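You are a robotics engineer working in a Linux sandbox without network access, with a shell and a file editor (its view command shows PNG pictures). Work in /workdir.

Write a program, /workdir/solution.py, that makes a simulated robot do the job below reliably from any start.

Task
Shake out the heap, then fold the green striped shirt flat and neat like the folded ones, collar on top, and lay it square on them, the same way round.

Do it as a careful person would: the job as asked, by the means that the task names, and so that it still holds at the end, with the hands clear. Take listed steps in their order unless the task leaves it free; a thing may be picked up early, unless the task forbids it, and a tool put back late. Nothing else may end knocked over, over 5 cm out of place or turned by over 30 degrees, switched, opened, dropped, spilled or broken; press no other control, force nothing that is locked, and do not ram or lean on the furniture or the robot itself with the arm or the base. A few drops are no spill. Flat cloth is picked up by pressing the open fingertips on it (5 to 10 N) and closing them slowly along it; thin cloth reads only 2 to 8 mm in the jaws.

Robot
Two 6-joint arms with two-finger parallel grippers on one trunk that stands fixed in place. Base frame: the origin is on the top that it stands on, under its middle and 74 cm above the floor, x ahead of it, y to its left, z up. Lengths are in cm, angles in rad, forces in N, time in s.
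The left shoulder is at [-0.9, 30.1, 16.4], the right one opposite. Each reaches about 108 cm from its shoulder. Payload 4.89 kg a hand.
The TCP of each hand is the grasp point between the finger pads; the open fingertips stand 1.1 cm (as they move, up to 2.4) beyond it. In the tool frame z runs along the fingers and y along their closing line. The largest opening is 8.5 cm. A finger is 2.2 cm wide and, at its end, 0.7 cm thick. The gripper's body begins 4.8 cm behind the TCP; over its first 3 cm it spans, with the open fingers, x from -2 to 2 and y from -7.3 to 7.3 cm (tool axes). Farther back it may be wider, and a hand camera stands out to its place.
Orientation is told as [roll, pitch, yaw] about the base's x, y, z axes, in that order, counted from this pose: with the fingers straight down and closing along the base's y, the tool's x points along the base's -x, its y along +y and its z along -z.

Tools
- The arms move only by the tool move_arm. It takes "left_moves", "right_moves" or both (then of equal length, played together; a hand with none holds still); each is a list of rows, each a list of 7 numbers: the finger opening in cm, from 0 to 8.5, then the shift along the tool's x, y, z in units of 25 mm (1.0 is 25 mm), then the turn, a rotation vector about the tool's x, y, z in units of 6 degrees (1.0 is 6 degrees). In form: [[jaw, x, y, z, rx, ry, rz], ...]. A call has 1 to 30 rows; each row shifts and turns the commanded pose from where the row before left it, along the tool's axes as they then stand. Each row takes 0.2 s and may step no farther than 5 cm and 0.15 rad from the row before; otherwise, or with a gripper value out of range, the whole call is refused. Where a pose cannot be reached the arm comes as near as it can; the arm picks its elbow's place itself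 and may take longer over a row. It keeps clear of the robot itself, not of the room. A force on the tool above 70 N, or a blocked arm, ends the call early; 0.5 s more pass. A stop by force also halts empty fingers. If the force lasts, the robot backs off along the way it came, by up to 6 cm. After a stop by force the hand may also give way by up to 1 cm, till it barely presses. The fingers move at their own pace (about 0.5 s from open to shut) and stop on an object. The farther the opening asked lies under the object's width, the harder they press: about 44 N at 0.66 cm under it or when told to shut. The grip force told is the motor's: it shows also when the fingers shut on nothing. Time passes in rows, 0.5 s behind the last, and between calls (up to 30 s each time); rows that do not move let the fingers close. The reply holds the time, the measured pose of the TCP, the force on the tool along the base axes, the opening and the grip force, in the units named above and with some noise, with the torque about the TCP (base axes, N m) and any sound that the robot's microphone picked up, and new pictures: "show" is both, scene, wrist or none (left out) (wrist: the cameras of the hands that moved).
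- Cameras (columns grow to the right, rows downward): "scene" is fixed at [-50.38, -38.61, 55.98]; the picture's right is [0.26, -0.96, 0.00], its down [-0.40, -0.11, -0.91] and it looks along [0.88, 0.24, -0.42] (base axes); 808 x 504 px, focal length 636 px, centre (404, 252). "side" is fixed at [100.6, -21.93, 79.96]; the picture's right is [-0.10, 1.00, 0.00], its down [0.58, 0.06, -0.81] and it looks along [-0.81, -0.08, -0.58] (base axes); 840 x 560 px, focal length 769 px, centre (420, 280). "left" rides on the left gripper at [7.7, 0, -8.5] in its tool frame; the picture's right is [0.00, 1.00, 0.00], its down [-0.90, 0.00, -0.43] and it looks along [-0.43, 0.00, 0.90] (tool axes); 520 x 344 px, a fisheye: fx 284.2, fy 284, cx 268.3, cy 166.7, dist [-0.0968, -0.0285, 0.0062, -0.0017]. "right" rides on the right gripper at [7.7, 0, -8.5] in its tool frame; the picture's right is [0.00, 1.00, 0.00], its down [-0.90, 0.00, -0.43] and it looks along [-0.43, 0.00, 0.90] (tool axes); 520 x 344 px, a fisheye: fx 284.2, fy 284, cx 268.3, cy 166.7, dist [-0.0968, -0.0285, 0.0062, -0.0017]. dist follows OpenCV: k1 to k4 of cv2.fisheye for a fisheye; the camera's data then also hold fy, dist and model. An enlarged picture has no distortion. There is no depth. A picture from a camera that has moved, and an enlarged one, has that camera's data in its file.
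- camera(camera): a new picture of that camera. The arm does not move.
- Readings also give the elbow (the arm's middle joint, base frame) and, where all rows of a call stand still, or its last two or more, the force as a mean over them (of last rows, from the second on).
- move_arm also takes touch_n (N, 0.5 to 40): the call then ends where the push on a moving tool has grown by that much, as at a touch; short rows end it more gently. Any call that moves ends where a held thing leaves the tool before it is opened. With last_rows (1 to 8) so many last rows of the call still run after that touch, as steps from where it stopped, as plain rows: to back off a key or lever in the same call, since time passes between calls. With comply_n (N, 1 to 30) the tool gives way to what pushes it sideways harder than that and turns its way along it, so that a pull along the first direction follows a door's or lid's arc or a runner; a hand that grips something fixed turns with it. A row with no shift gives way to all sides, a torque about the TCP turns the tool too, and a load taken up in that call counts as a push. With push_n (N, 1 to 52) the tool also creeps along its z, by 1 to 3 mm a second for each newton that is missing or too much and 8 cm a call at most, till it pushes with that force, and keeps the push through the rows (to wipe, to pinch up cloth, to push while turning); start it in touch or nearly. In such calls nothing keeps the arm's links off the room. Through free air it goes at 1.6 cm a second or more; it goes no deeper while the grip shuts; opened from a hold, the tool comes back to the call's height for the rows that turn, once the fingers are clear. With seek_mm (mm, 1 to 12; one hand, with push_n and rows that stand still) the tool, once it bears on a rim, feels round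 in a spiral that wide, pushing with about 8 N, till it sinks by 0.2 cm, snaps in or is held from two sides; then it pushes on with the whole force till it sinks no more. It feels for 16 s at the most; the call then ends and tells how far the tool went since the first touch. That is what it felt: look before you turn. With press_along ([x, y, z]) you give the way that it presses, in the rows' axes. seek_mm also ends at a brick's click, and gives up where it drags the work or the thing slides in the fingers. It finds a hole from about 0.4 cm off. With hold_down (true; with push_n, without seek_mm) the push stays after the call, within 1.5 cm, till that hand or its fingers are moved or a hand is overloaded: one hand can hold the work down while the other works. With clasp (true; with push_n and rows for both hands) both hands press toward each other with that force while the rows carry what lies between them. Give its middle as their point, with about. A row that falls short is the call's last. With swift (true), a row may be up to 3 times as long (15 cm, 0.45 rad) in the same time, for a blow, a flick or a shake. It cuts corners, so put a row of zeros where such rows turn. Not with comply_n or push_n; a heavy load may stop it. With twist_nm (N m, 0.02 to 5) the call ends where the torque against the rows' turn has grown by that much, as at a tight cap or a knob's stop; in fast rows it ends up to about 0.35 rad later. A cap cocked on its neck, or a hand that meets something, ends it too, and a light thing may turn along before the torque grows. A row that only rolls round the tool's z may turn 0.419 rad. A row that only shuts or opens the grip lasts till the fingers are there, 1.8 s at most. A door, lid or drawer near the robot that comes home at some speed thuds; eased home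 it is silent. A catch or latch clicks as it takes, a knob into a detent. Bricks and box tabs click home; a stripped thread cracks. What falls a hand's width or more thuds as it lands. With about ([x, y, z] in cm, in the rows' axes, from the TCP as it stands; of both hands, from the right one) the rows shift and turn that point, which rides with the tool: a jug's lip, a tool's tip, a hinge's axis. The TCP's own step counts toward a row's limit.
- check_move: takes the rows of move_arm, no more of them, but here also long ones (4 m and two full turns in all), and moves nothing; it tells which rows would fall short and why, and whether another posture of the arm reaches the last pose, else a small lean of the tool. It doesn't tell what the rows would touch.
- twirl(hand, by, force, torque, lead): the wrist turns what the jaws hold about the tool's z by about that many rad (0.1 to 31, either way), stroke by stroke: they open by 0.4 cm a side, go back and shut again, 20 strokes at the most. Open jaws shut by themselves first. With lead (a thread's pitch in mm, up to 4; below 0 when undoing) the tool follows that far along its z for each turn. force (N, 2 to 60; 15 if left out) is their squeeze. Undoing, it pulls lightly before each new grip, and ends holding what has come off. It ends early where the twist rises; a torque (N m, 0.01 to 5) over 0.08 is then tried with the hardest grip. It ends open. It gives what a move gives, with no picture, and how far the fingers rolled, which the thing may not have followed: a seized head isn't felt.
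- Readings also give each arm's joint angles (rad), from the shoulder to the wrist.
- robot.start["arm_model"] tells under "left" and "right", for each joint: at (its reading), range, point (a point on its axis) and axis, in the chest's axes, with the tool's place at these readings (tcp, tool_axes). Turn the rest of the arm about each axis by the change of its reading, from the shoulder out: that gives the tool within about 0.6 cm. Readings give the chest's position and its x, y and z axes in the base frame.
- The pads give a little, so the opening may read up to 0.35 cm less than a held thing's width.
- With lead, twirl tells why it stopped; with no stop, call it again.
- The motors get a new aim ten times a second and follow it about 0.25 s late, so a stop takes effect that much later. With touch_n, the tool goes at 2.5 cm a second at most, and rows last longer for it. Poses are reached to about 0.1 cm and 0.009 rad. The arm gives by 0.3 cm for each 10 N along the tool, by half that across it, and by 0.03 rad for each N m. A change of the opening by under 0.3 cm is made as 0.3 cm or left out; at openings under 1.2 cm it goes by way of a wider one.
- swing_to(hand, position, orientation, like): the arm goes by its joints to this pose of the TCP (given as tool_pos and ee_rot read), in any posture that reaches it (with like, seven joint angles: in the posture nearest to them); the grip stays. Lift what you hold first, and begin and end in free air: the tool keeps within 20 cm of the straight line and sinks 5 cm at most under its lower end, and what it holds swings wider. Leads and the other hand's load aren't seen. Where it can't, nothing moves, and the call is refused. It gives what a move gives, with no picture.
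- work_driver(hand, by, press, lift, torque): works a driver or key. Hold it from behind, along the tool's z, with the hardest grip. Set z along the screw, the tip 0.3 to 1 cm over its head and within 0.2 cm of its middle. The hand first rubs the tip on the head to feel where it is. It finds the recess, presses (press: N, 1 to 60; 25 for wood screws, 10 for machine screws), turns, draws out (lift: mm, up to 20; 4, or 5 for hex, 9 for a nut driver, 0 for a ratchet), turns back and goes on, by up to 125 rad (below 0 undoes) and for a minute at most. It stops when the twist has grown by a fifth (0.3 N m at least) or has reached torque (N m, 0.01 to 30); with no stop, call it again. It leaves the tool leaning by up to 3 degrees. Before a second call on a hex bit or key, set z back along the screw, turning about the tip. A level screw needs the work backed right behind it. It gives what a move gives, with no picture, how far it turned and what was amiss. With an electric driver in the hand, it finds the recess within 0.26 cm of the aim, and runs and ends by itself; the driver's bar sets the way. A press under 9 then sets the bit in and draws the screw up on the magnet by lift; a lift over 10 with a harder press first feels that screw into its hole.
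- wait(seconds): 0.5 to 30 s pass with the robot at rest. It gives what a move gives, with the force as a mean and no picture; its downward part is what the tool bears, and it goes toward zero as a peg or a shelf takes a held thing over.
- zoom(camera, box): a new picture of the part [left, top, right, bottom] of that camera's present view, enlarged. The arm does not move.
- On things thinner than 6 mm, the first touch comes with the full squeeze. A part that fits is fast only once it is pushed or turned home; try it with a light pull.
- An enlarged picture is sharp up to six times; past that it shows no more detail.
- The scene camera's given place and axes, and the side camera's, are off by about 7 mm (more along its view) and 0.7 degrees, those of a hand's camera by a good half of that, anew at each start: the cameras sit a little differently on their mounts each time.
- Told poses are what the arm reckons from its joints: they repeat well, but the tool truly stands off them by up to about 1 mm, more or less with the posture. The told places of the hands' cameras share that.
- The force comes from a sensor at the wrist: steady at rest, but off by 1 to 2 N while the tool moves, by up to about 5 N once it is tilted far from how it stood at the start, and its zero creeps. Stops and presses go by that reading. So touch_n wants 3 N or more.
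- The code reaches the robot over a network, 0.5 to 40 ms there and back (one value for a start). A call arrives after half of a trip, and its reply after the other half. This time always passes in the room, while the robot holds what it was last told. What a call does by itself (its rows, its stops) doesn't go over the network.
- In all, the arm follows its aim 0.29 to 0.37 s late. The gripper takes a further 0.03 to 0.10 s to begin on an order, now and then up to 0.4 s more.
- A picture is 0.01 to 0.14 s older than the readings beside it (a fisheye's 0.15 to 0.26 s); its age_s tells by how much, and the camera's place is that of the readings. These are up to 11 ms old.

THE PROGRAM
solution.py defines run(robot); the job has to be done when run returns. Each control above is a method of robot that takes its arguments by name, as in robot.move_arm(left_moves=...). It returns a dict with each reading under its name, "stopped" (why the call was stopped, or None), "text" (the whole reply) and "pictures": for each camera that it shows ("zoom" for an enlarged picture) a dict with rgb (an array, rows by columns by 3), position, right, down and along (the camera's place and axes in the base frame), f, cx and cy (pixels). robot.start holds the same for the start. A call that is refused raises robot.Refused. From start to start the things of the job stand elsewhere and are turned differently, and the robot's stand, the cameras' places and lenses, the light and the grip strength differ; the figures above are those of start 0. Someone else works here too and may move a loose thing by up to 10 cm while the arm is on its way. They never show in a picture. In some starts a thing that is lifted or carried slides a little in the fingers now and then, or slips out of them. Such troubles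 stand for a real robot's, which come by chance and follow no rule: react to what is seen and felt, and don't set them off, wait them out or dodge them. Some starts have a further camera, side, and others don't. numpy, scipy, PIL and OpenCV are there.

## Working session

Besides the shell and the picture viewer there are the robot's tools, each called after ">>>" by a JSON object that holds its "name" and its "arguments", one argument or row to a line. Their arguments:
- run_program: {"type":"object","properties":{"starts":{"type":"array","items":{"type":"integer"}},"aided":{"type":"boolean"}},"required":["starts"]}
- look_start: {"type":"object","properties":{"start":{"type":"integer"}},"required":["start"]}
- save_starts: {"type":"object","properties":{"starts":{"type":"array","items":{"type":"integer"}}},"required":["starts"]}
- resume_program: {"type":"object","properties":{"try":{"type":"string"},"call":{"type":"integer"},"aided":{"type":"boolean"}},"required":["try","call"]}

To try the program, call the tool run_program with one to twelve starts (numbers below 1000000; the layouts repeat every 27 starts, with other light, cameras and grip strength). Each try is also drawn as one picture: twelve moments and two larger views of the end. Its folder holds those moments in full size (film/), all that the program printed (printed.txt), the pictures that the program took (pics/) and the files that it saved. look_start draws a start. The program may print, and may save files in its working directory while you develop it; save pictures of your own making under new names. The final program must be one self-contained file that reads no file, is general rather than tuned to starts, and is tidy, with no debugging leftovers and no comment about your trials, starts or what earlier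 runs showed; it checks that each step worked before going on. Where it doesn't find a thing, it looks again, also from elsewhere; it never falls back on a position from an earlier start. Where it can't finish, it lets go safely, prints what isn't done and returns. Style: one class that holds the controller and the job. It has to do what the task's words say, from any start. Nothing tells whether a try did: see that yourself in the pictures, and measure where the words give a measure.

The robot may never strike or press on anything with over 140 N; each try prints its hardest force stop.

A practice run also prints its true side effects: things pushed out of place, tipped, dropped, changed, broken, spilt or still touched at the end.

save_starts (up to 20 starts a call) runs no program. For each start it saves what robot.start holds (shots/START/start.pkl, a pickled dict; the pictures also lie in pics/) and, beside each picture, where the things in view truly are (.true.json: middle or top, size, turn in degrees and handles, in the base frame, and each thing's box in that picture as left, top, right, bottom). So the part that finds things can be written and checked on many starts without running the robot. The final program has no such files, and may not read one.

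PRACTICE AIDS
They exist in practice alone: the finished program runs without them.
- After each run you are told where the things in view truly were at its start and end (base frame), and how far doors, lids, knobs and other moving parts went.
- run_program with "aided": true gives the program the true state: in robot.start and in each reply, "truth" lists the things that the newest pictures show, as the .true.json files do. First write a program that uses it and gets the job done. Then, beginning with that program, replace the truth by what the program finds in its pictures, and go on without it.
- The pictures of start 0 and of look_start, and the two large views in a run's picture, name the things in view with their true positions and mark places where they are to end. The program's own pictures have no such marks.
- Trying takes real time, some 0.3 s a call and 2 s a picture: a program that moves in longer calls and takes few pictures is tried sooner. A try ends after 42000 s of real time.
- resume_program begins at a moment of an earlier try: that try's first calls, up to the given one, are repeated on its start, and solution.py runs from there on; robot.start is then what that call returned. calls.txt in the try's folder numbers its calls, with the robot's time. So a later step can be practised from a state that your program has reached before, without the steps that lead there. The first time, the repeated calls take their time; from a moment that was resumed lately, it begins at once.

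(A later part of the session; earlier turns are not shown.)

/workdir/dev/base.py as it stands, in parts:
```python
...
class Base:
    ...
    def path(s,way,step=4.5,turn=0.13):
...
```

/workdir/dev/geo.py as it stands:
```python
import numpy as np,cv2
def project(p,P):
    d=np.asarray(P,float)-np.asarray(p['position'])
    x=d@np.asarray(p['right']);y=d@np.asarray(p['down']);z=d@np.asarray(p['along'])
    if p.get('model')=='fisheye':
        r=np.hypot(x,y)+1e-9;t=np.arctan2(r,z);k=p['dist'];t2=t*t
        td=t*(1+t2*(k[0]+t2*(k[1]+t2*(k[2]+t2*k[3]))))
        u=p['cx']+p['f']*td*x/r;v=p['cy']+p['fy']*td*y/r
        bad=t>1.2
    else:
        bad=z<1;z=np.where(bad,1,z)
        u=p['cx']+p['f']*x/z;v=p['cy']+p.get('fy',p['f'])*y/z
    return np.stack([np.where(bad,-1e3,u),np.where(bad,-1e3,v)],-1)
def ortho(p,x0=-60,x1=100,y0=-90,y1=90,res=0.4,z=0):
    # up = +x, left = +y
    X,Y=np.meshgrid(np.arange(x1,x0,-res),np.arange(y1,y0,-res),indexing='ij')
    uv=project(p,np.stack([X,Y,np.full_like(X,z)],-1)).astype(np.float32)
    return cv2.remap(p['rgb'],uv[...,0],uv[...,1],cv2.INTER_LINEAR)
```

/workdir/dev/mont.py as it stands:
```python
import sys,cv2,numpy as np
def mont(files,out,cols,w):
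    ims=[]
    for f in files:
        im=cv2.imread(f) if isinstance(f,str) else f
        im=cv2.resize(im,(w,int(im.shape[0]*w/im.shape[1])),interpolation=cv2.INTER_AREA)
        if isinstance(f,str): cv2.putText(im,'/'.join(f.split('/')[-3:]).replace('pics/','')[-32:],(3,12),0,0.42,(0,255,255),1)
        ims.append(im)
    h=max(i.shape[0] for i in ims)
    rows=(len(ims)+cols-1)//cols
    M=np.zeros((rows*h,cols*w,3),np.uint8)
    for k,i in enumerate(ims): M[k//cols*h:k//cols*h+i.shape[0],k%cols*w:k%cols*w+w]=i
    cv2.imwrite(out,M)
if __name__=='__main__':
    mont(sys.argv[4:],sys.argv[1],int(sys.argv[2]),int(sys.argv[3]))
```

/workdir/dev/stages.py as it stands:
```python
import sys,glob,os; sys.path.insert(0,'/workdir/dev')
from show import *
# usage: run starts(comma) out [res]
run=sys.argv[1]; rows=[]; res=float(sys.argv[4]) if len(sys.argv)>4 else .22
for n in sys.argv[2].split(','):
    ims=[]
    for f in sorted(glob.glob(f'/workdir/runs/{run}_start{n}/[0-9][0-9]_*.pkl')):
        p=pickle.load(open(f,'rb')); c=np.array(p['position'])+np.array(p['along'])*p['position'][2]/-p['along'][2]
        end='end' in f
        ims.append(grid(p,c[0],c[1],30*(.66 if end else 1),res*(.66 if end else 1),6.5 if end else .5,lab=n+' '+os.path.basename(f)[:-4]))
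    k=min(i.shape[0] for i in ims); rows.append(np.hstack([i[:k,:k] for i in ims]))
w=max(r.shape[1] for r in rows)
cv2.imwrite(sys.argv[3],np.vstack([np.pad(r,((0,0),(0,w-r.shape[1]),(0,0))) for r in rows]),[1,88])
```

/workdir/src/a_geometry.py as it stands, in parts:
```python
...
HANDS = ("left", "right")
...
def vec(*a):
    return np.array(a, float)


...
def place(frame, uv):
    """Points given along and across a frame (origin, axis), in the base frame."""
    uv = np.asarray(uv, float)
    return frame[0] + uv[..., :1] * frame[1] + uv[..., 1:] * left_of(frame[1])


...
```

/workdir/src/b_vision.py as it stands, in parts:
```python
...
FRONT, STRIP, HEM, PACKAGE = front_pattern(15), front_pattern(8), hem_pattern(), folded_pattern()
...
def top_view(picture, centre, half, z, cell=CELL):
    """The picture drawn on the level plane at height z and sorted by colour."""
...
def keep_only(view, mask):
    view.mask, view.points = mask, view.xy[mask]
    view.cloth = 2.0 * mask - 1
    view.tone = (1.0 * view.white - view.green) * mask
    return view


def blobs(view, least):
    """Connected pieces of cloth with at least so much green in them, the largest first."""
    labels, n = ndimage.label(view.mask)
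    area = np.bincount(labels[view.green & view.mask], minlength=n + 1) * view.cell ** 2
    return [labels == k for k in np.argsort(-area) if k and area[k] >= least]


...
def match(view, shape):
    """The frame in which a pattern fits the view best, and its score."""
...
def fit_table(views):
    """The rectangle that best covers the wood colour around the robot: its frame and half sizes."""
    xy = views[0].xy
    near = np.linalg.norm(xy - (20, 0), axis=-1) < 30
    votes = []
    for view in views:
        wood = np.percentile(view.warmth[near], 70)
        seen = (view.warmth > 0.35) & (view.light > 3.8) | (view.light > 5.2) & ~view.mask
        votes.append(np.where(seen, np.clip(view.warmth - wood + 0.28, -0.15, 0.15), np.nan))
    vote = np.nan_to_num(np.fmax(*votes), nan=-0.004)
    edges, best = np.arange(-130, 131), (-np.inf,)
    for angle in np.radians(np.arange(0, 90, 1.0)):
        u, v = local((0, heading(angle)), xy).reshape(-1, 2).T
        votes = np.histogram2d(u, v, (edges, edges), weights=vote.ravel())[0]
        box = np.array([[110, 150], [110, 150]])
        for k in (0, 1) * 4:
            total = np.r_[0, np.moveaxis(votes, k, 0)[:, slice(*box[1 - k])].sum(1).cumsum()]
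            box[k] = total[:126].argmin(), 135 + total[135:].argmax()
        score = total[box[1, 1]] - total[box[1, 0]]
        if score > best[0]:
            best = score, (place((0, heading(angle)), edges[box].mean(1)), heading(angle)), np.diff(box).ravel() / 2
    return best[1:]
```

```bash
cd /workdir; ls runs/011_start96 runs/011_start96/film runs/011_start96/pics; python dev/stages.py 011 96 dev/m1.jpg .16; cat dev/show.py; cat runs/011_start96/log.txt | cut -c1-170 | head -50
```

```text
runs/011_start96:
01_P1.pkl
02_P2.pkl
03_P3.pkl
04_P4.pkl
05_end.pkl
calls.txt
film
film.png
log.txt
pics
printed.txt
solution.py

runs/011_start96/film:
00_0s.png
01_6s.png
02_18s.png
03_26s.png
04_42s.png
05_50s.png
06_65s.png
07_72s.png
08_84s.png
09_90s.png
10_104s.png
11_108s.png

runs/011_start96/pics:
000_left.json
000_left.png
000_right.json
000_right.png
000_scene.json
000_scene.png
000_side.json
000_side.png
009_side.json
009_side.png
013_side.json
013_side.png
015_zoom.json
015_zoom.png
023_side.json
023_side.png
027_side.json
027_side.png
029_zoom.json
029_zoom.png
038_side.json
038_side.png
041_zoom.json
041_zoom.png
050_side.json
050_side.png
053_zoom.json
053_zoom.png
061_side.json
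061_side.png
065_side.json
065_side.png
067_zoom.json
067_zoom.png
import sys,pickle;sys.path.insert(0,'/workdir/dev')
from geo import *
from mont import mont
def grid(p,cx,cy,r=30,res=0.1,z=0.5,lab=''):
    if isinstance(p,str): lab=p.split('runs/')[-1]; p=pickle.load(open(p,'rb'))
    o=ortho(p,cx-r,cx+r,cy-r,cy+r,res,z)[...,::-1].copy()
    for x in range(int(np.ceil((cx-r)/5))*5,int(cx+r),5):
        for y in range(int(np.ceil((cy-r)/5))*5,int(cy+r),5):
            u=(int((cy+r-y)/res),int((cx+r-x)/res)); cv2.circle(o,u,2 if x%10==0 and y%10==0 else 1,(255,0,0),-1)
        if x%10==0: cv2.putText(o,str(x),(0,int((cx+r-x)/res)+4),0,.45,(255,255,255),1)
    for y in range(int(np.ceil((cy-r)/10))*10,int(cy+r),10): cv2.putText(o,str(y),(int((cy+r-y)/res)-12,o.shape[0]-4),0,.45,(255,255,255),1)
    cv2.putText(o,lab,(30,14),0,.5,(0,255,255),1)
    return o
[P1 cost 0.6 cpu 0.1 left 0 [-15.   0.] [  0. -15.] right 0 [0. 0.] [0. 0.]] t=0.0 r=0  | own [[64.6, -23.5, 0.1], [58.7, -27.8, 0.1], [48.7, -21.8, 0.1], [66.6, -31.8, 0
[pressed] t=5.7 r=331 l:[ 50.1 -22.7   2.7] w=3.53 g=0 F=[-1  0  4] r:[ 64.8 -31.    3. ] w=3.53 g=0 F=[0 0 4]  | own [[64.6, -23.5, 0.1], [58.7, -27.8, 0.1], [48.8, -21.
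[shut] t=7.3 r=701 l:[ 49.9 -22.7   2.8] w=0.63 g=8 F=[ 1 -1  5] r:[ 64.6 -30.8   3.1] w=0.49 g=26 F=[0 0 4]  | own [[64.7, -23.6, 0.2], [58.6, -27.8, 0.2], [48.7, -21.9,
[hang] t=14.0 r=1508 l:[ 68.  -14.7  46.7] w=0.56 g=5 F=[ 0 -3  0] r:[ 69.3 -53.4  47.1] w=0.45 g=24 F=[ 0  3 -1]  | own [[71.1, -50.2, 17.5], [70.8, -20.8, 18.9], [68.8,
[laid] t=17.9 r=1758 l:[ 35.2 -14.6   4. ] w=0.56 g=5 F=[ 0 -3  0] r:[ 36.  -53.6   4. ] w=0.45 g=24 F=[0 4 0]  | own [[63.1, -51.5, 0.2], [61.6, -20.1, 0.6], [35.7, -12.
[look P1] t=22.7 r=1800  | own [[61.8, -51.3, 0.2], [62.6, -19.5, 0.5], [36.2, -11.7, 1.6], [39.4, -52.3, 1.6]] neck [45.9, -34.3, 0.2] open 0.66 top 3.0
[P2 cost 1.8 cpu 0.0 left 0 [0. 0.] [  0. -15.] right 0 [0. 0.] [ 0. 30.]] t=22.7 r=1800  | own [[61.8, -51.3, 0.2], [62.6, -19.5, 0.5], [36.2, -11.7, 1.6], [39.4, -52.3,
[pressed] t=28.9 r=1841 l:[ 60.3 -21.9   2.6] w=3.04 g=0 F=[-1  1  5] r:[ 59.7 -49.    2.7] w=2.97 g=0 F=[-1  1  5]  | own [[61.8, -51.4, 0.2], [62.6, -19.4, 0.1], [36.2,
[shut] t=30.9 r=1899 l:[ 60.3 -21.8   2.7] w=0.45 g=11 F=[0 1 5] r:[ 59.7 -48.9   2.7] w=0.32 g=38 F=[0 2 4]  | own [[60.2, -51.3, 0.2], [61.5, -19.4, 0.2], [36.7, -11.5,
[hang] t=36.4 r=2145 l:[40.1  0.7 48.3] w=0.38 g=10 F=[ 0  0 -1] r:[ 23.2 -20.6  48.3] w=0.32 g=38 F=[0 2 0]  | own [[21.9, -23.3, 46.1], [42.3, 2.0, 44.9], [42.8, 1.2, 1
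[laid] t=40.5 r=2351 l:[ 74.2 -25.7   3.7] w=0.38 g=9 F=[0 0 0] r:[ 58.5 -48.9   3.5] w=0.32 g=38 F=[-4  2 -2]  | own [[56.6, -50.3, 0.4], [77.1, -25.0, 0.9], [54.7, -6.3
[look P2] t=45.2 r=2399  | own [[57.1, -50.8, 0.2], [78.1, -26.4, 0.2], [54.8, -6.3, 0.8], [33.2, -35.4, 0.1]] neck [35.1, -13.3, 0.2] open 0.89 top 3.2
[frame [ 67.6 -38.6] [-0.78909067  0.61427674] top 41.42934986309994] t=45.2 r=2399  | own [[57.1, -50.8, 0.2], [78.1, -26.4, 0.2], [54.8, -6.3, 0.8], [33.2, -35.4, 0.1]]
[tuck cost 5.2 cpu 0.0 right 0 [0. 0.] [ 15. -15.] left 0 [0. 0.] [ 0. 15.]] t=45.2 r=2399  | own [[57.1, -50.8, 0.2], [78.1, -26.4, 0.2], [54.8, -6.3, 0.8], [33.2, -35.4
[pressed] t=53.0 r=2481 l:[ 33.7 -23.6   2.6] w=2.97 g=0 F=[0 0 5] r:[ 59.8 -43.9   2.8] w=3.04 g=0 F=[-1  1  6]  | own [[57.1, -50.6, 0.2], [78.1, -26.5, 0.2], [54.8, -6
[shut] t=54.5 r=2540 l:[ 34.5 -22.6   2.6] w=0.32 g=17 F=[-1 -1  4] r:[ 60.4 -43.    2.8] w=0.35 g=10 F=[-2  0  4]  | own [[58.3, -48.3, 0.2], [77.7, -27.5, 0.2], [54.8, 
[laid] t=58.7 r=2676 l:[ 33.4 -23.9   3.7] w=0.32 g=16 F=[ 0  0 -1] r:[ 59.8 -42.8   3.6] w=0.32 g=7 F=[1 1 3]  | own [[62.1, -44.4, 0.1], [77.4, -27.2, 0.3], [54.8, -6.4
[look P3] t=64.7 r=2733  | own [[62.1, -44.2, 0.4], [77.4, -27.2, 0.3], [54.8, -6.4, 0.8], [38.3, -23.4, 0.1]] neck [34.6, -14.0, 0.2] open 0.72 top 3.1
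[tuck cost 0.3 cpu 0.0 right 0 [0. 0.] [ 0. 45.] left 0 [0. 0.] [ 0. 45.]] t=64.7 r=2733  | own [[62.1, -44.2, 0.4], [77.4, -27.2, 0.3], [54.8, -6.4, 0.8], [38.3, -23.4, 
[pressed] t=73.2 r=2823 l:[44.7 -9.4  2.5] w=3.08 g=0 F=[-1  0  5] r:[ 70.8 -29.6   2.6] w=3.04 g=0 F=[-2  0  5]  | own [[62.1, -44.2, 0.4], [77.5, -27.2, 0.3], [54.8, -6
[shut] t=74.7 r=2900 l:[ 44.  -10.3   2.6] w=0.35 g=11 F=[1 2 4] r:[ 70.1 -30.5   2.7] w=0.28 g=13 F=[0 3 6]  | own [[62.0, -44.2, 0.3], [75.0, -28.4, 1.3], [54.3, -6.4, 
[laid] t=79.1 r=3170 l:[45.6 -8.3  3.1] w=0.32 g=10 F=[1 0 0] r:[ 71.6 -28.6   3. ] w=0.24 g=11 F=[-3  1  2]  | own [[61.9, -44.0, 0.2], [70.9, -32.6, 0.1], [49.5, -11.9,
[look P4] t=84.3 r=3218  | own [[61.9, -44.0, 0.2], [70.8, -32.7, 0.2], [49.4, -12.0, 0.6], [38.4, -23.2, 0.1]] neck [35.2, -13.4, 0.2] open 0.53 top 2.9
[strip [ 51.42502793 -26.04944482] [-0.78909067  0.61427674] [40.58666711 18.63627756]] t=84.3 r=3218  | own [[61.9, -44.0, 0.2], [70.8, -32.7, 0.2], [49.4, -12.0, 0.6], 
[pile cost 1.6 cpu 0.1 right 0 [-15.   0.] [-15. -45.] left 0 [15.  0.] [  0. -30.]] t=84.3 r=3218  | own [[61.9, -44.0, 0.2], [70.8, -32.7, 0.2], [49.4, -12.0, 0.6], [38
[pressed] t=91.5 r=3293 l:[ 57.7 -22.4   2.9] w=4.03 g=0 F=[1 0 2] r:[ 49.5 -33.    3. ] w=3.99 g=0 F=[0 1 1]  | own [[61.9, -44.0, 0.3], [70.8, -32.6, 0.2], [49.4, -12.0
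[shut] t=93.1 r=3363 l:[ 57.8 -22.2   3. ] w=0.59 g=4 F=[ 0 -2  4] r:[ 49.3 -33.1   3. ] w=0.73 g=4 F=[1 1 3]  | own [[60.8, -43.3, 0.2], [69.9, -31.7, 0.2], [50.9, -12.6
[hang] t=98.2 r=3511 l:[10.7  1.4 33.4] w=0.32 g=38 F=[ 1  0 -1] r:[20.  -7.8 32.8] w=0.45 g=38 F=[-3  1 -1]  | own [[17.2, -8.4, 13.1], [9.9, 6.4, 14.6], [12.6, 5.1, 14.
[laid] t=101.9 r=3630 l:[29.2 17.1  9. ] w=0.32 g=38 F=[1 0 0] r:[38.1  7.3  8.4] w=0.45 g=38 F=[-5  1  0]  | own [[26.8, -3.1, 6.4], [17.3, 13.6, 1.3], [17.0, 8.5, 5.8],
[look end] t=107.6 r=3678  | own [[26.7, -3.3, 6.1], [17.3, 13.6, 1.3], [16.9, 8.4, 5.8], [24.1, 0.3, 5.2]] neck [15.7, -2.4, 4.6] open 0.34 top 9.5
```

View /workdir/dev/m1.jpg

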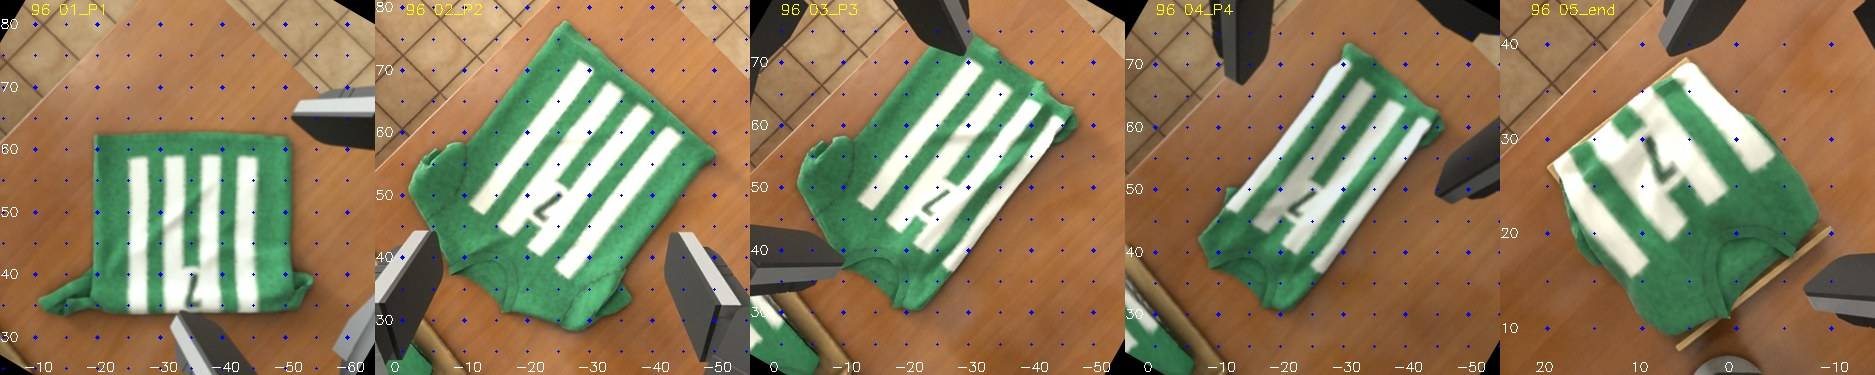

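```bash
cd /workdir; python -c "
import cv2,numpy as np
from PIL import Image
print(Image.open('runs/011_start96/film.png').size)
ims=[cv2.imread(f'runs/011_start96/pics/{n}_side.png') for n in ('009','023','061','065')]
a=np.vstack([np.hstack(ims[:2]),np.hstack(ims[2:])]); cv2.imwrite('dev/m1.jpg',a,[1,88])
"; cat runs/011_start96/printed.txt; cat dev/geo.py
```

```text
(1280, 1000)
import numpy as np,cv2
def project(p,P):
    d=np.asarray(P,float)-np.asarray(p['position'])
    x=d@np.asarray(p['right']);y=d@np.asarray(p['down']);z=d@np.asarray(p['along'])
    if p.get('model')=='fisheye':
        r=np.hypot(x,y)+1e-9;t=np.arctan2(r,z);k=p['dist'];t2=t*t
        td=t*(1+t2*(k[0]+t2*(k[1]+t2*(k[2]+t2*k[3]))))
        u=p['cx']+p['f']*td*x/r;v=p['cy']+p['fy']*td*y/r
        bad=t>1.2
    else:
        bad=z<1;z=np.where(bad,1,z)
        u=p['cx']+p['f']*x/z;v=p['cy']+p.get('fy',p['f'])*y/z
    return np.stack([np.where(bad,-1e3,u),np.where(bad,-1e3,v)],-1)
def ortho(p,x0=-60,x1=100,y0=-90,y1=90,res=0.4,z=0):
    # up = +x, left = +y
    X,Y=np.meshgrid(np.arange(x1,x0,-res),np.arange(y1,y0,-res),indexing='ij')
    uv=project(p,np.stack([X,Y,np.full_like(X,z)],-1)).astype(np.float32)
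    return cv2.remap(p['rgb'],uv[...,0],uv[...,1],cv2.INTER_LINEAR)
```

View /workdir/dev/m1.jpg

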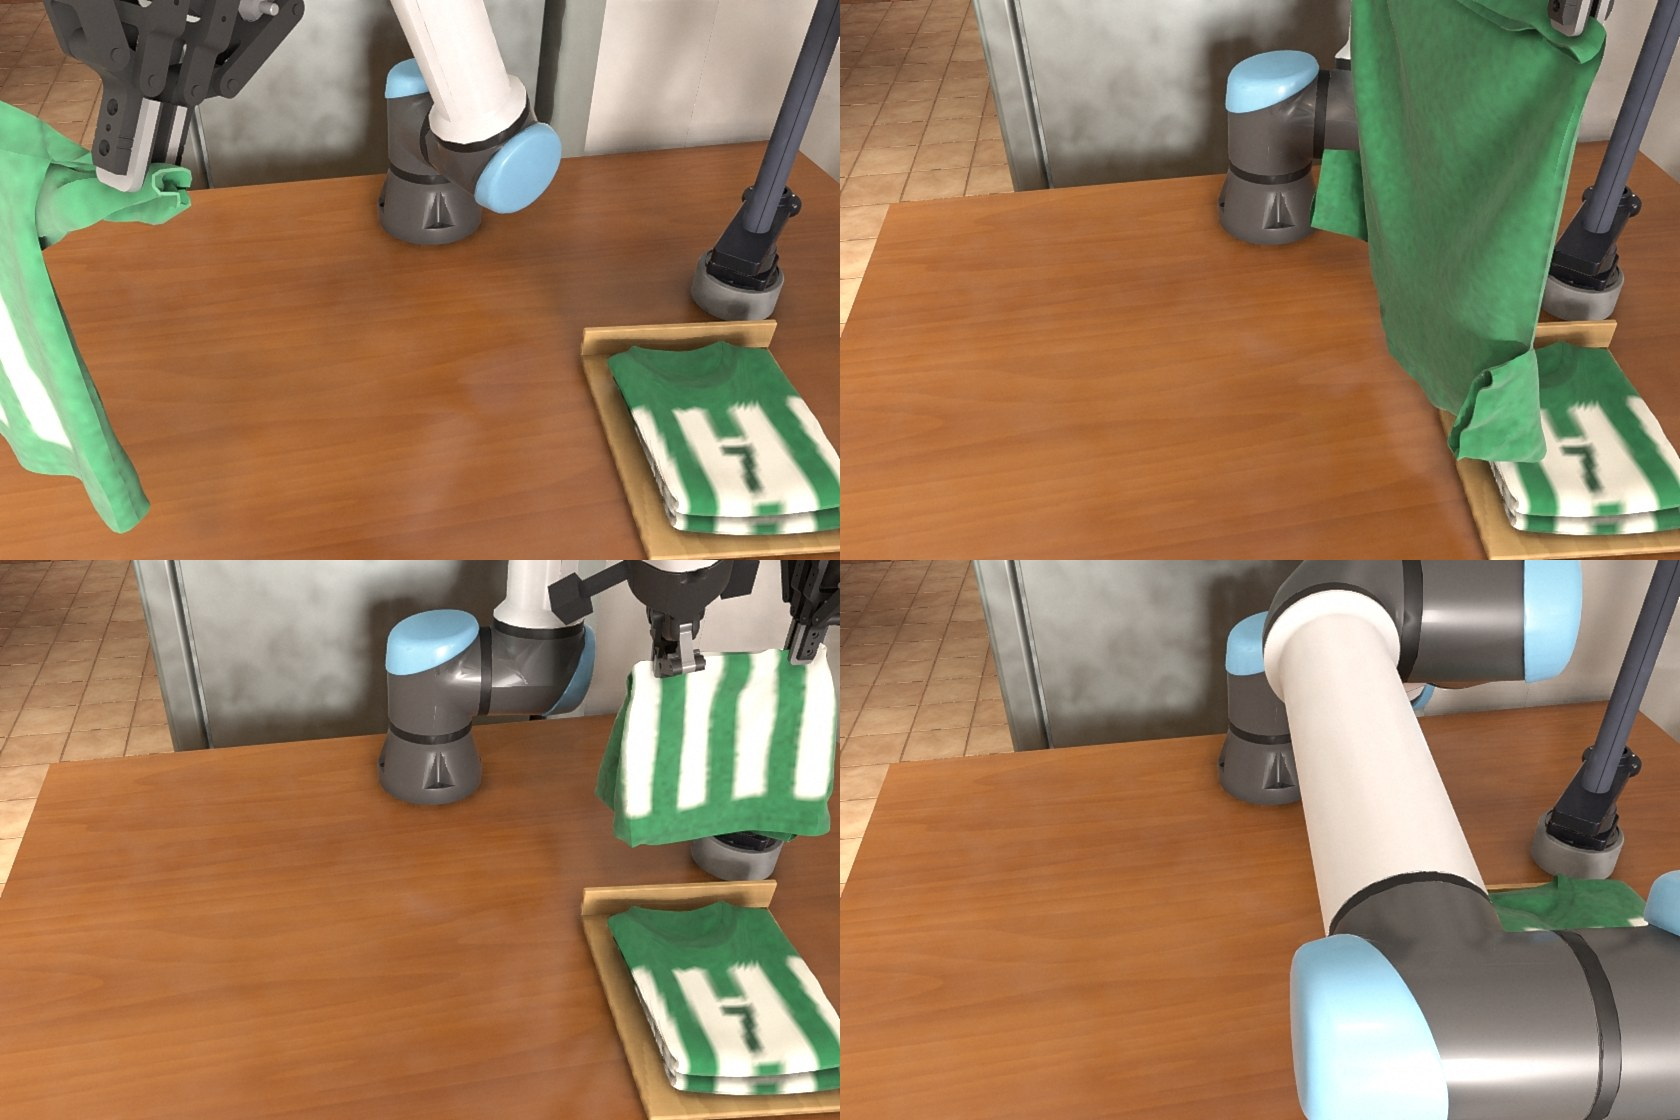

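```bash
cd /workdir; cat > /tmp/t2.py <<'E'
import pickle,glob,json,time
exec(open('/workdir/src/a_geometry.py').read()+open('/workdir/src/b_vision.py').read())
import sys; sys.path.insert(0,'/workdir/dev'); from geo import ortho
rows=[]
for n in (0,8,9,10,14,16,17,18,21,24):
    d=glob.glob(f'/workdir/runs/00[567]_start{n}')[0]
    pics=[pickle.load(open(d+f'/{h}_fish.pkl','rb')) for h in HANDS]
    o=[ortho(p,-50,110,-90,90,1,0).astype(float) for p in pics]
    w=[np.log((x[...,0]+3)/(x[...,2]+3)) for x in o]
    im=[o[1][...,::-1].astype(np.uint8)]+[cv2.applyColorMap(np.clip(x*160,0,255).astype(np.uint8),cv2.COLORMAP_JET) for x in w]
    rows.append(np.vstack(im))
cv2.imwrite('/workdir/dev/m1.jpg',np.hstack(rows))
E
python /tmp/t2.py
```

```text
(no output)
```

View /workdir/dev/m1.jpg

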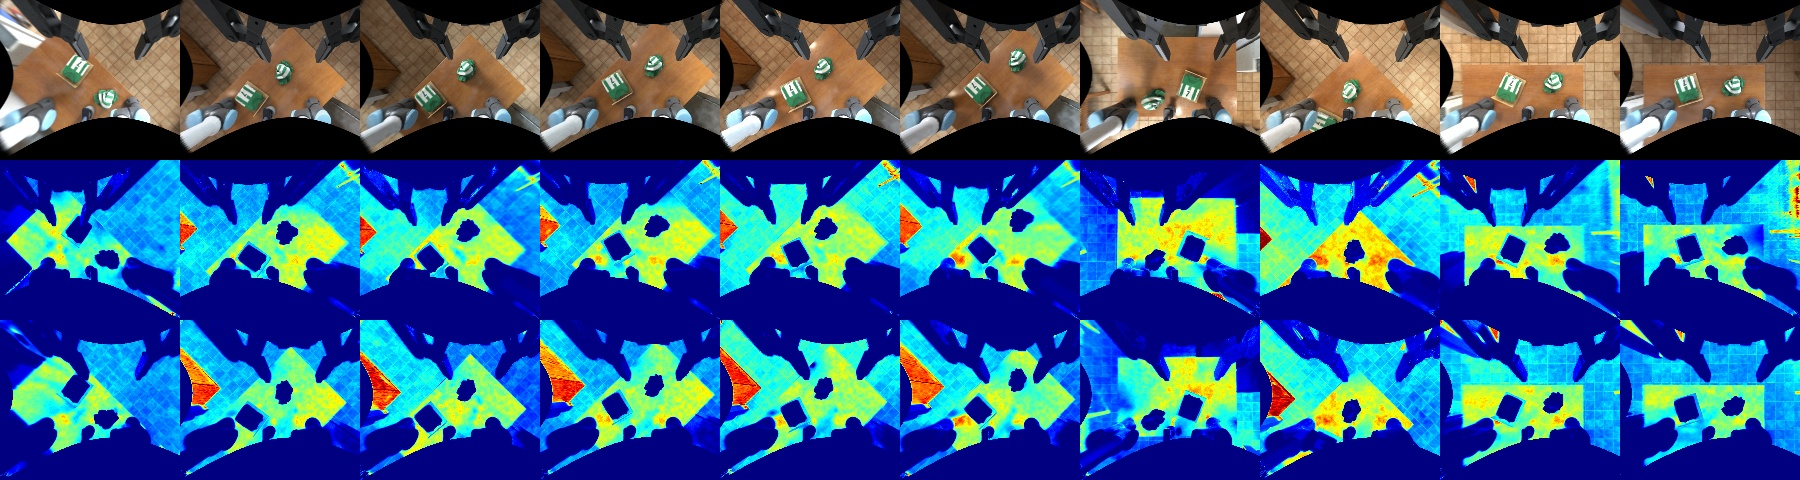

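```bash
cd /workdir; python - <<'E'
s=open('src/b_vision.py').read()
a=s.index("    xy = views[0].xy\n"); b=s.index("    edges, best = np.arange")
s=s[:a]+'''    xy, vote = views[0].xy, -0.002
    for view in views:
        seen = (view.warmth > 0.35) & (view.light > 3.8)
        wood = np.percentile(view.warmth[seen & (np.linalg.norm(xy - (20, 0), axis=-1) < 30)], 60)
        shades = np.clip(100 * view.warmth[seen], 0, 100 * wood).astype(np.uint8)
        limit = cv2.threshold(shades, 0, 1, cv2.THRESH_OTSU)[0] / 100
        vote = vote + seen * np.clip(np.minimum(view.warmth - limit, wood + 0.35 - view.warmth), -0.1, 0.1)
'''+s[b:]
open('src/b_vision.py','w').write(s)
E
sed -i "s/^for n in ('18','20').*//" /tmp/t.py; python /tmp/t.py | cut -c1-40 | paste - - -
```

```text
0 [100.  80.] 44 pile [41.2 12.1] 145 0.	1 [ 80. 119.] 45 pile [14.5 21. ] -139 0	2 [ 79. 119.] 1 pile [ 21.2 -19.3] -8 0.
3 [ 81. 119.] 46 pile [14.6 19.2] -116 0	4 [ 79. 120.] 45 pile [19.5 20.9] -117 0	5 [ 54. 118.] 0 pile [20.3 20.2] -165 0.
6 [ 76. 119.] 0 pile [33.2 24.2] 173 0.9	7 [104.  79.] 44 pile [44.1  8.5] 158 0.	8 [ 80. 121.] 45 pile [14.3 18.5] -125 0
9 [ 78. 119.] 44 pile [13.5 20. ] -139 0	10 [ 80. 119.] 44 pile [25.1 13.7] -147 	11 [ 74. 118.] 0 pile [30.7 28. ] 176 0.
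12 [119.  76.] 89 pile [19.7 18.8] 180 0	13 [ 79. 119.] 0 pile [ 21.5 -19. ] -5 0	14 [ 79. 122.] 44 pile [18.6 14.2] -152 
15 [ 79. 112.] 44 pile [25.9  5.7] -140 	16 [ 79. 119.] 45 pile [21.8  9.4] -136 	17 [ 78. 118.] 1 pile [ 23.6 -19.7] -21 
18 [ 80. 121.] 45 pile [-10.6  23.8] -11	19 [ 77. 120.] 0 pile [22.6 17.8] 156 0.	20 [ 79. 120.] 45 pile [-8.4 23.3] -109 
21 [ 77. 119.] 0 pile [23. 18.] 157 0.9 	22 [ 79. 120.] 45 pile [18.1 17.7] -128 	23 [ 76. 119.] 0 pile [29.8 23.8] -177 0
24 [ 72. 121.] 0 pile [23.5 21.1] -161 0	25 [ 77. 120.] 44 pile [17.2 14.1] -130 	26 [ 77. 121.] 0 pile [31.2 25.7] -164 0
```

View /workdir/dev/m1.jpg

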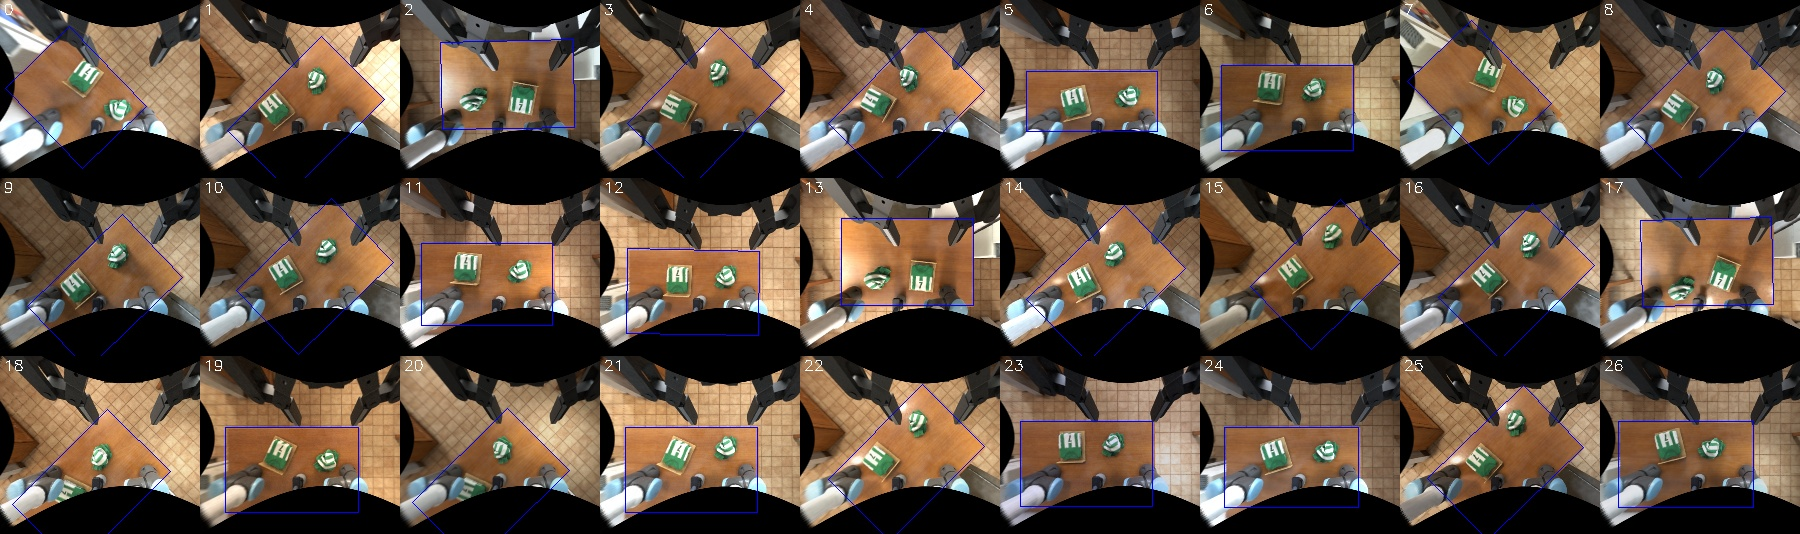

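```bash
cd /workdir; cat > /tmp/t3.py <<'E'
import pickle,glob,json,time,os
exec(open('/workdir/src/a_geometry.py').read()+open('/workdir/src/b_vision.py').read())
ims=[]
fs=sorted(glob.glob('/workdir/runs/011_start*/*_P1.pkl'))+sorted(glob.glob('/workdir/runs/011_start*/*_P2.pkl'))+sorted(glob.glob('/workdir/runs/011_start96/*_P[34].pkl'))+sorted(glob.glob('/workdir/runs/011_start123/*_P[34].pkl'))
for f in fs:
    p=pickle.load(open(f,'rb')); c=np.array(p['position'])+np.array(p['along'])*p['position'][2]/-p['along'][2]
    v=top_view(p,c[:2],36,.5); v=keep_only(v,blobs(v,20)[0]); t0=time.time()
    r={k:match(v,s) for k,s in dict(F=FRONT,S=STRIP,H=HEM).items()}
    im=np.stack([v.white*v.mask*255,v.mask*200,v.white*v.mask*255],-1).astype(np.uint8)
    P=lambda xy:((xy-v.xy[0,0])/v.cell)[...,::-1].astype(np.int32)
    cv2.polylines(im,[P(place(r['S'][0],[[0,-9],[42.8,-9],[44,0],[42.8,9],[0,9]]))],True,(0,0,255),1)
    cv2.polylines(im,[P(place(r['H'][0],[[10,-16],[0,-16],[0,16],[10,16]]))],False,(255,100,0),1)
    im=im[::-1,::-1].copy(); cv2.putText(im,f[23:-4]+f" {v.mask.sum()*v.cell**2:.0f}",(3,12),0,.45,(0,255,255),1); cv2.putText(im,' '.join(f'{k}{s:.2f}' for k,(_,s) in r.items()),(3,280),0,.5,(0,255,255),1); ims.append(im)
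print(time.time()-t0)
ims+=[0*ims[0]]*(-len(ims)%6)
cv2.imwrite('/workdir/dev/m1.jpg',np.vstack([np.hstack(ims[i:i+6]) for i in range(0,len(ims),6)]))
E
python /tmp/t3.py
```

```text
0.4833705425262451
```

View /workdir/dev/m1.jpg

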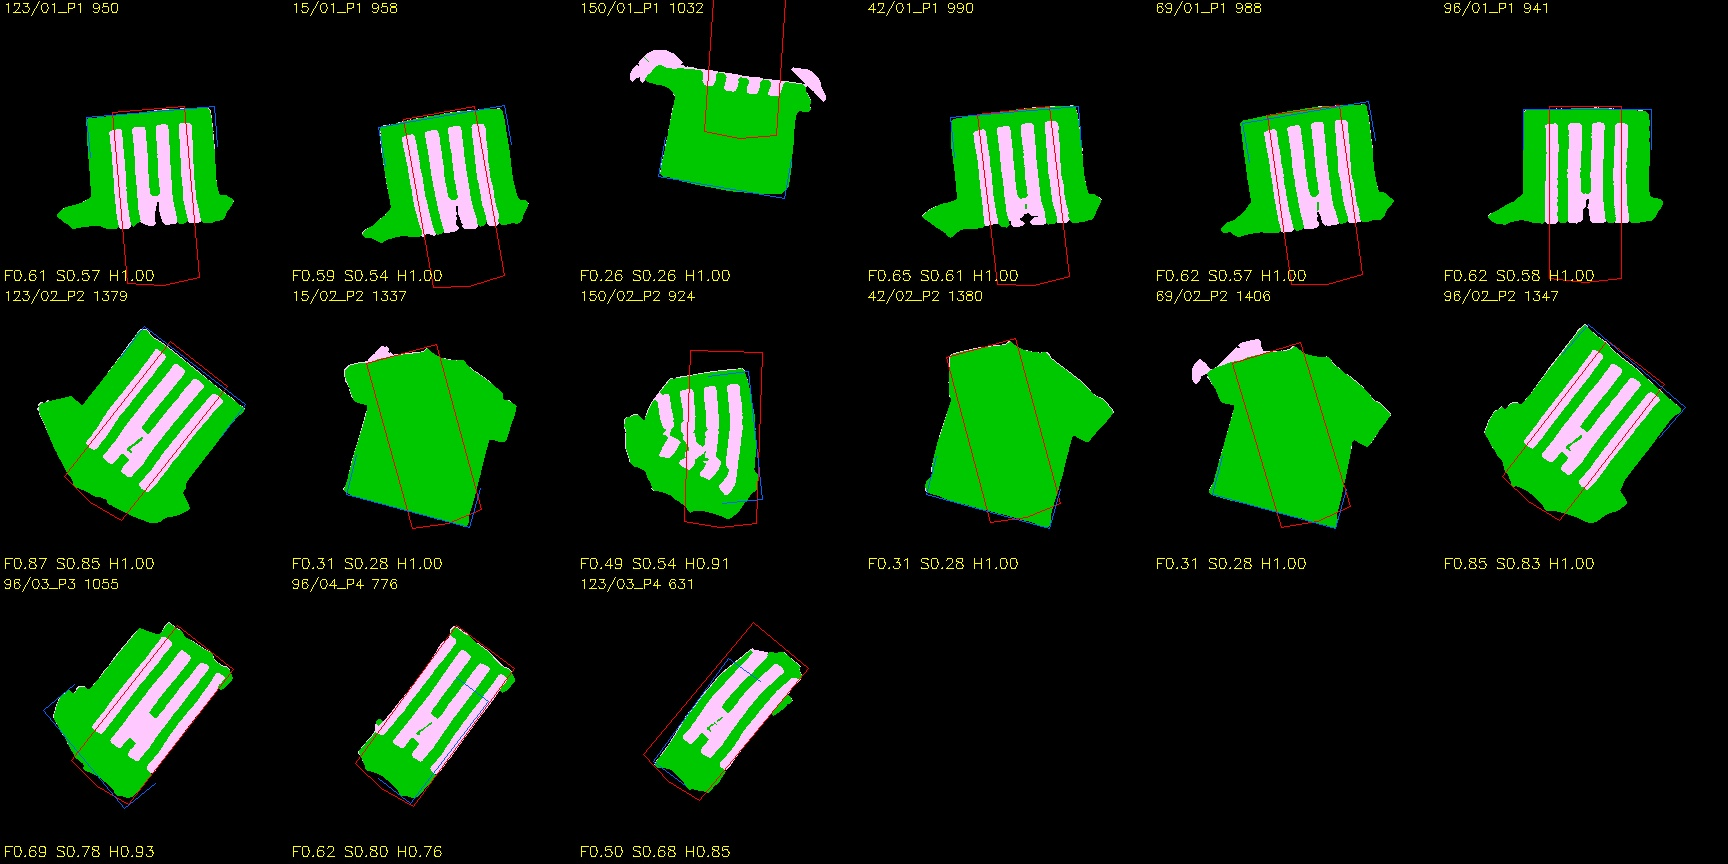

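```bash
cd /workdir; grep -h "SHORT" runs/*/log.txt | cut -d'|' -f1 | sed 's/.*\] t=[0-9.]* r=[0-9]*//' | cut -c1-220 | head -12; grep -rhi "stop" runs/*/printed.txt | cut -c1-200 | sort | uniq -c | head; sed -n 1,12p runs/011_start96/calls.txt | cut -c1-200
cat > /tmp/t4.py <<'E'
import pickle,glob,json,time,os
exec(open('/workdir/src/a_geometry.py').read()+open('/workdir/src/b_vision.py').read())
for f in sorted(glob.glob('/workdir/runs/011_start*/*_P1.pkl'))+['/workdir/runs/011_start69/02_P2.pkl']+sorted(glob.glob('/workdir/runs/010_start*/top.pkl')):
    p=pickle.load(open(f,'rb')); c=np.array(p['position'])+np.array(p['along'])*p['position'][2]/-p['along'][2]
    v=top_view(p,c[:2],36,.5); inner=ndimage.distance_transform_edt(ndimage.distance_transform_edt(~v.green)*.25<2.5)*.25>2.5
    core=ndimage.binary_erosion(v.white,iterations=2); q=lambda m,a:np.percentile(a[m],[5,50,95]).round(2) if m.sum()>5 else None
    print(f[14:],'in',q(core&inner,v.warmth),q(core&inner,v.light),'out',(core&~inner).sum(),q(core&~inner,v.warmth),q(core&~inner,v.light))
for n in range(0,27,2):
    d=glob.glob(f'/workdir/runs/00[567]_start{n}')[0]
    for h in HANDS[1:]:
        v=top_view(pickle.load(open(d+f'/{h}_fish.pkl','rb')),vec(30,0),45,4); inner=ndimage.distance_transform_edt(ndimage.distance_transform_edt(~v.green)*.25<2.5)*.25>2.5
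        core=ndimage.binary_erosion(v.white,iterations=2); print(n,q(core&inner,v.warmth),q(core&inner,v.light),(core&~inner).sum(),q(core&~inner,v.warmth))
E
python /tmp/t4.py; python -c "
import json;t=json.load(open('/workdir/shots/15/pics/000_scene.true.json'))['things']
for x in t: print(json.dumps(x)[:600])"
```

```text
  
 l:[27.2 -3.3  6.5] w=3.04 g=1 F=[-1  1  3] r:[ 59.  -11.9   5.5] w=3.01 g=0 F=[0 0 0] stopped in row 4 (left hand): the force on the tool passed its limit at 81 N (the readings 
 l:[25.7 -8.4  8.7] w=0.0 g=32 F=[ 0  0 -1] r:[ 58.1 -14.9   6.5] w=0.0 g=37 F=[0 1 0] stopped in row 3 (left hand): the held thing left the tool; the commanded pose is now the  
 l:[ 38.6 -23.2   4.9] w=2.55 g=0 F=[ 1 -1  0] r:[ 65.7 -27.3   5.4] w=2.48 g=0 F=[2 0 0]  
      1 {'stopped': None, 'text': 'every row is in reach', 'every row is in reach': '', 'truth': [{'name': 'green striped shirt', 'centre': [44.5, 10.2, 51.4], 'corners': [[54.5, 12.2, 47.0], [40.7, 16.5, 38.
1 2.8 s move_arm
2 4.3 s move_arm
3 5.7 s move_arm
4 7.3 s move_arm
5 12.0 s move_arm
6 14.0 s move_arm
7 14.1 s camera
8 17.9 s move_arm
9 19.8 s move_arm
10 19.8 s camera
11 22.7 s move_arm
12 22.7 s zoom
011_start123/01_P1.pkl in [0.   0.01 0.04] [5.23 5.36 5.39] out 772 [-0.01  0.02  0.04] [4.98 5.33 5.4 ]
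011_start15/01_P1.pkl in [0.15 0.18 0.2 ] [5.22 5.34 5.44] out 789 [0.14 0.18 0.2 ] [5.   5.28 5.46]
011_start150/01_P1.pkl in [-0.01  0.02  0.08] [5.14 5.38 5.55] out 970 [0.   0.35 0.47] [5.15 5.32 5.55]
011_start42/01_P1.pkl in [-0.02  0.    0.04] [5.42 5.53 5.54] out 646 [-0.02  0.01  0.06] [5.15 5.51 5.54]
011_start69/01_P1.pkl in [-0.04 -0.03 -0.02] [5.38 5.42 5.45] out 750 [-0.04 -0.02 -0.01] [5.24 5.42 5.46]
011_start96/01_P1.pkl in [0.   0.02 0.05] [5.41 5.51 5.55] out 734 [0.   0.03 0.06] [5.31 5.49 5.55]
011_start69/02_P2.pkl in None None out 946 [-0.07  0.36  0.45] [4.95 5.11 5.4 ]
010_start123/top.pkl in [-0.01  0.02  0.04] [5.13 5.33 5.38] out 871 [0.   0.02 0.04] [5.08 5.3  5.36]
010_start15/top.pkl in [0.16 0.18 0.19] [5.29 5.39 5.46] out 955 [0.14 0.17 0.2 ] [5.18 5.39 5.51]
010_start150/top.pkl in [-0.02 -0.    0.03] [5.27 5.45 5.55] out 873 [-0.04  0.    0.08] [5.02 5.37 5.55]
010_start42/top.pkl in [-0.    0.    0.02] [5.53 5.55 5.55] out 834 [-0.    0.    0.06] [5.34 5.55 5.55]
010_start69/top.pkl in [-0.04 -0.03 -0.02] [5.35 5.4  5.43] out 903 [-0.05 -0.02 -0.01] [5.17 5.4  5.43]
010_start96/top.pkl in [-0.01  0.05  0.08] [5.21 5.41 5.53] out 271 [-0.02  0.03  0.45] [5.18 5.46 5.54]
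0 [-0.04 -0.01  0.  ] [5.23 5.53 5.55] 2017 [-0.03 -0.    0.25]
2 [-0.07 -0.04  0.07] [4.82 5.37 5.47] 2681 [-0.06  0.16  0.46]
4 [-0.02  0.    0.06] [4.99 5.41 5.55] 2017 [-0.02  0.03  0.46]
6 [-0.02  0.03  0.09] [4.88 5.21 5.38] 1520 [0.   0.06 0.14]
8 [-0.06 -0.03  0.  ] [5.04 5.33 5.48] 1754 [-0.05 -0.02  0.44]
10 [-0.04 -0.01  0.01] [5.11 5.38 5.55] 1514 [-0.04 -0.01  0.29]
12 [0.   0.06 0.15] [5.27 5.53 5.55] 1455 [0.01 0.09 0.15]
14 [-0.03  0.    0.05] [5.29 5.51 5.55] 1621 [-0.04  0.    0.41]
16 [-0.03  0.    0.05] [5.   5.39 5.55] 1461 [-0.01  0.03  0.16]
18 [-0.01  0.06  0.12] [5.2  5.45 5.55] 1442 [-0.09  0.09  0.14]
20 [0.01 0.03 0.07] [4.85 5.35 5.46] 1536 [-0.06  0.04  0.21]
22 [0.   0.08 0.18] [5.26 5.52 5.55] 2135 [0.02 0.06 0.38]
24 [-0.07 -0.02  0.  ] [5.25 5.48 5.55] 2070 [-0.06 -0.02  0.46]
26 [-0.05 -0.02  0.02] [5.04 5.33 5.42] 1645 [-0.03  0.    0.2 ]
{"name": "green striped shirt", "centre": [58.0, -27.9, 3.2], "corners": [[47.2, -29.1, 0.2], [69.2, -32.9, 0.3], [69.3, -27.2, 0.4], [47.9, -20.1, 0.9]], "top_z": 11.1, "own_corners": [[64.6, -23.5, 0.1], [58.7, -27.8, 0.1], [48.7, -21.8, 0.1], [66.6, -31.8, 0.1]], "lies_open": 0.2, "neck": [49.6, -30.2, 0.5], "box": [314, 347, 478, 501]}
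{"name": "folded striped shirt", "centre": [25.0, 5.3, 3.9], "size": [18.9, 22.9, 2.1], "yaw": 130.0, "tilt": 0, "foot_top_z": [2.9, 5.0], "box": [569, 273, 750, 352]}
```

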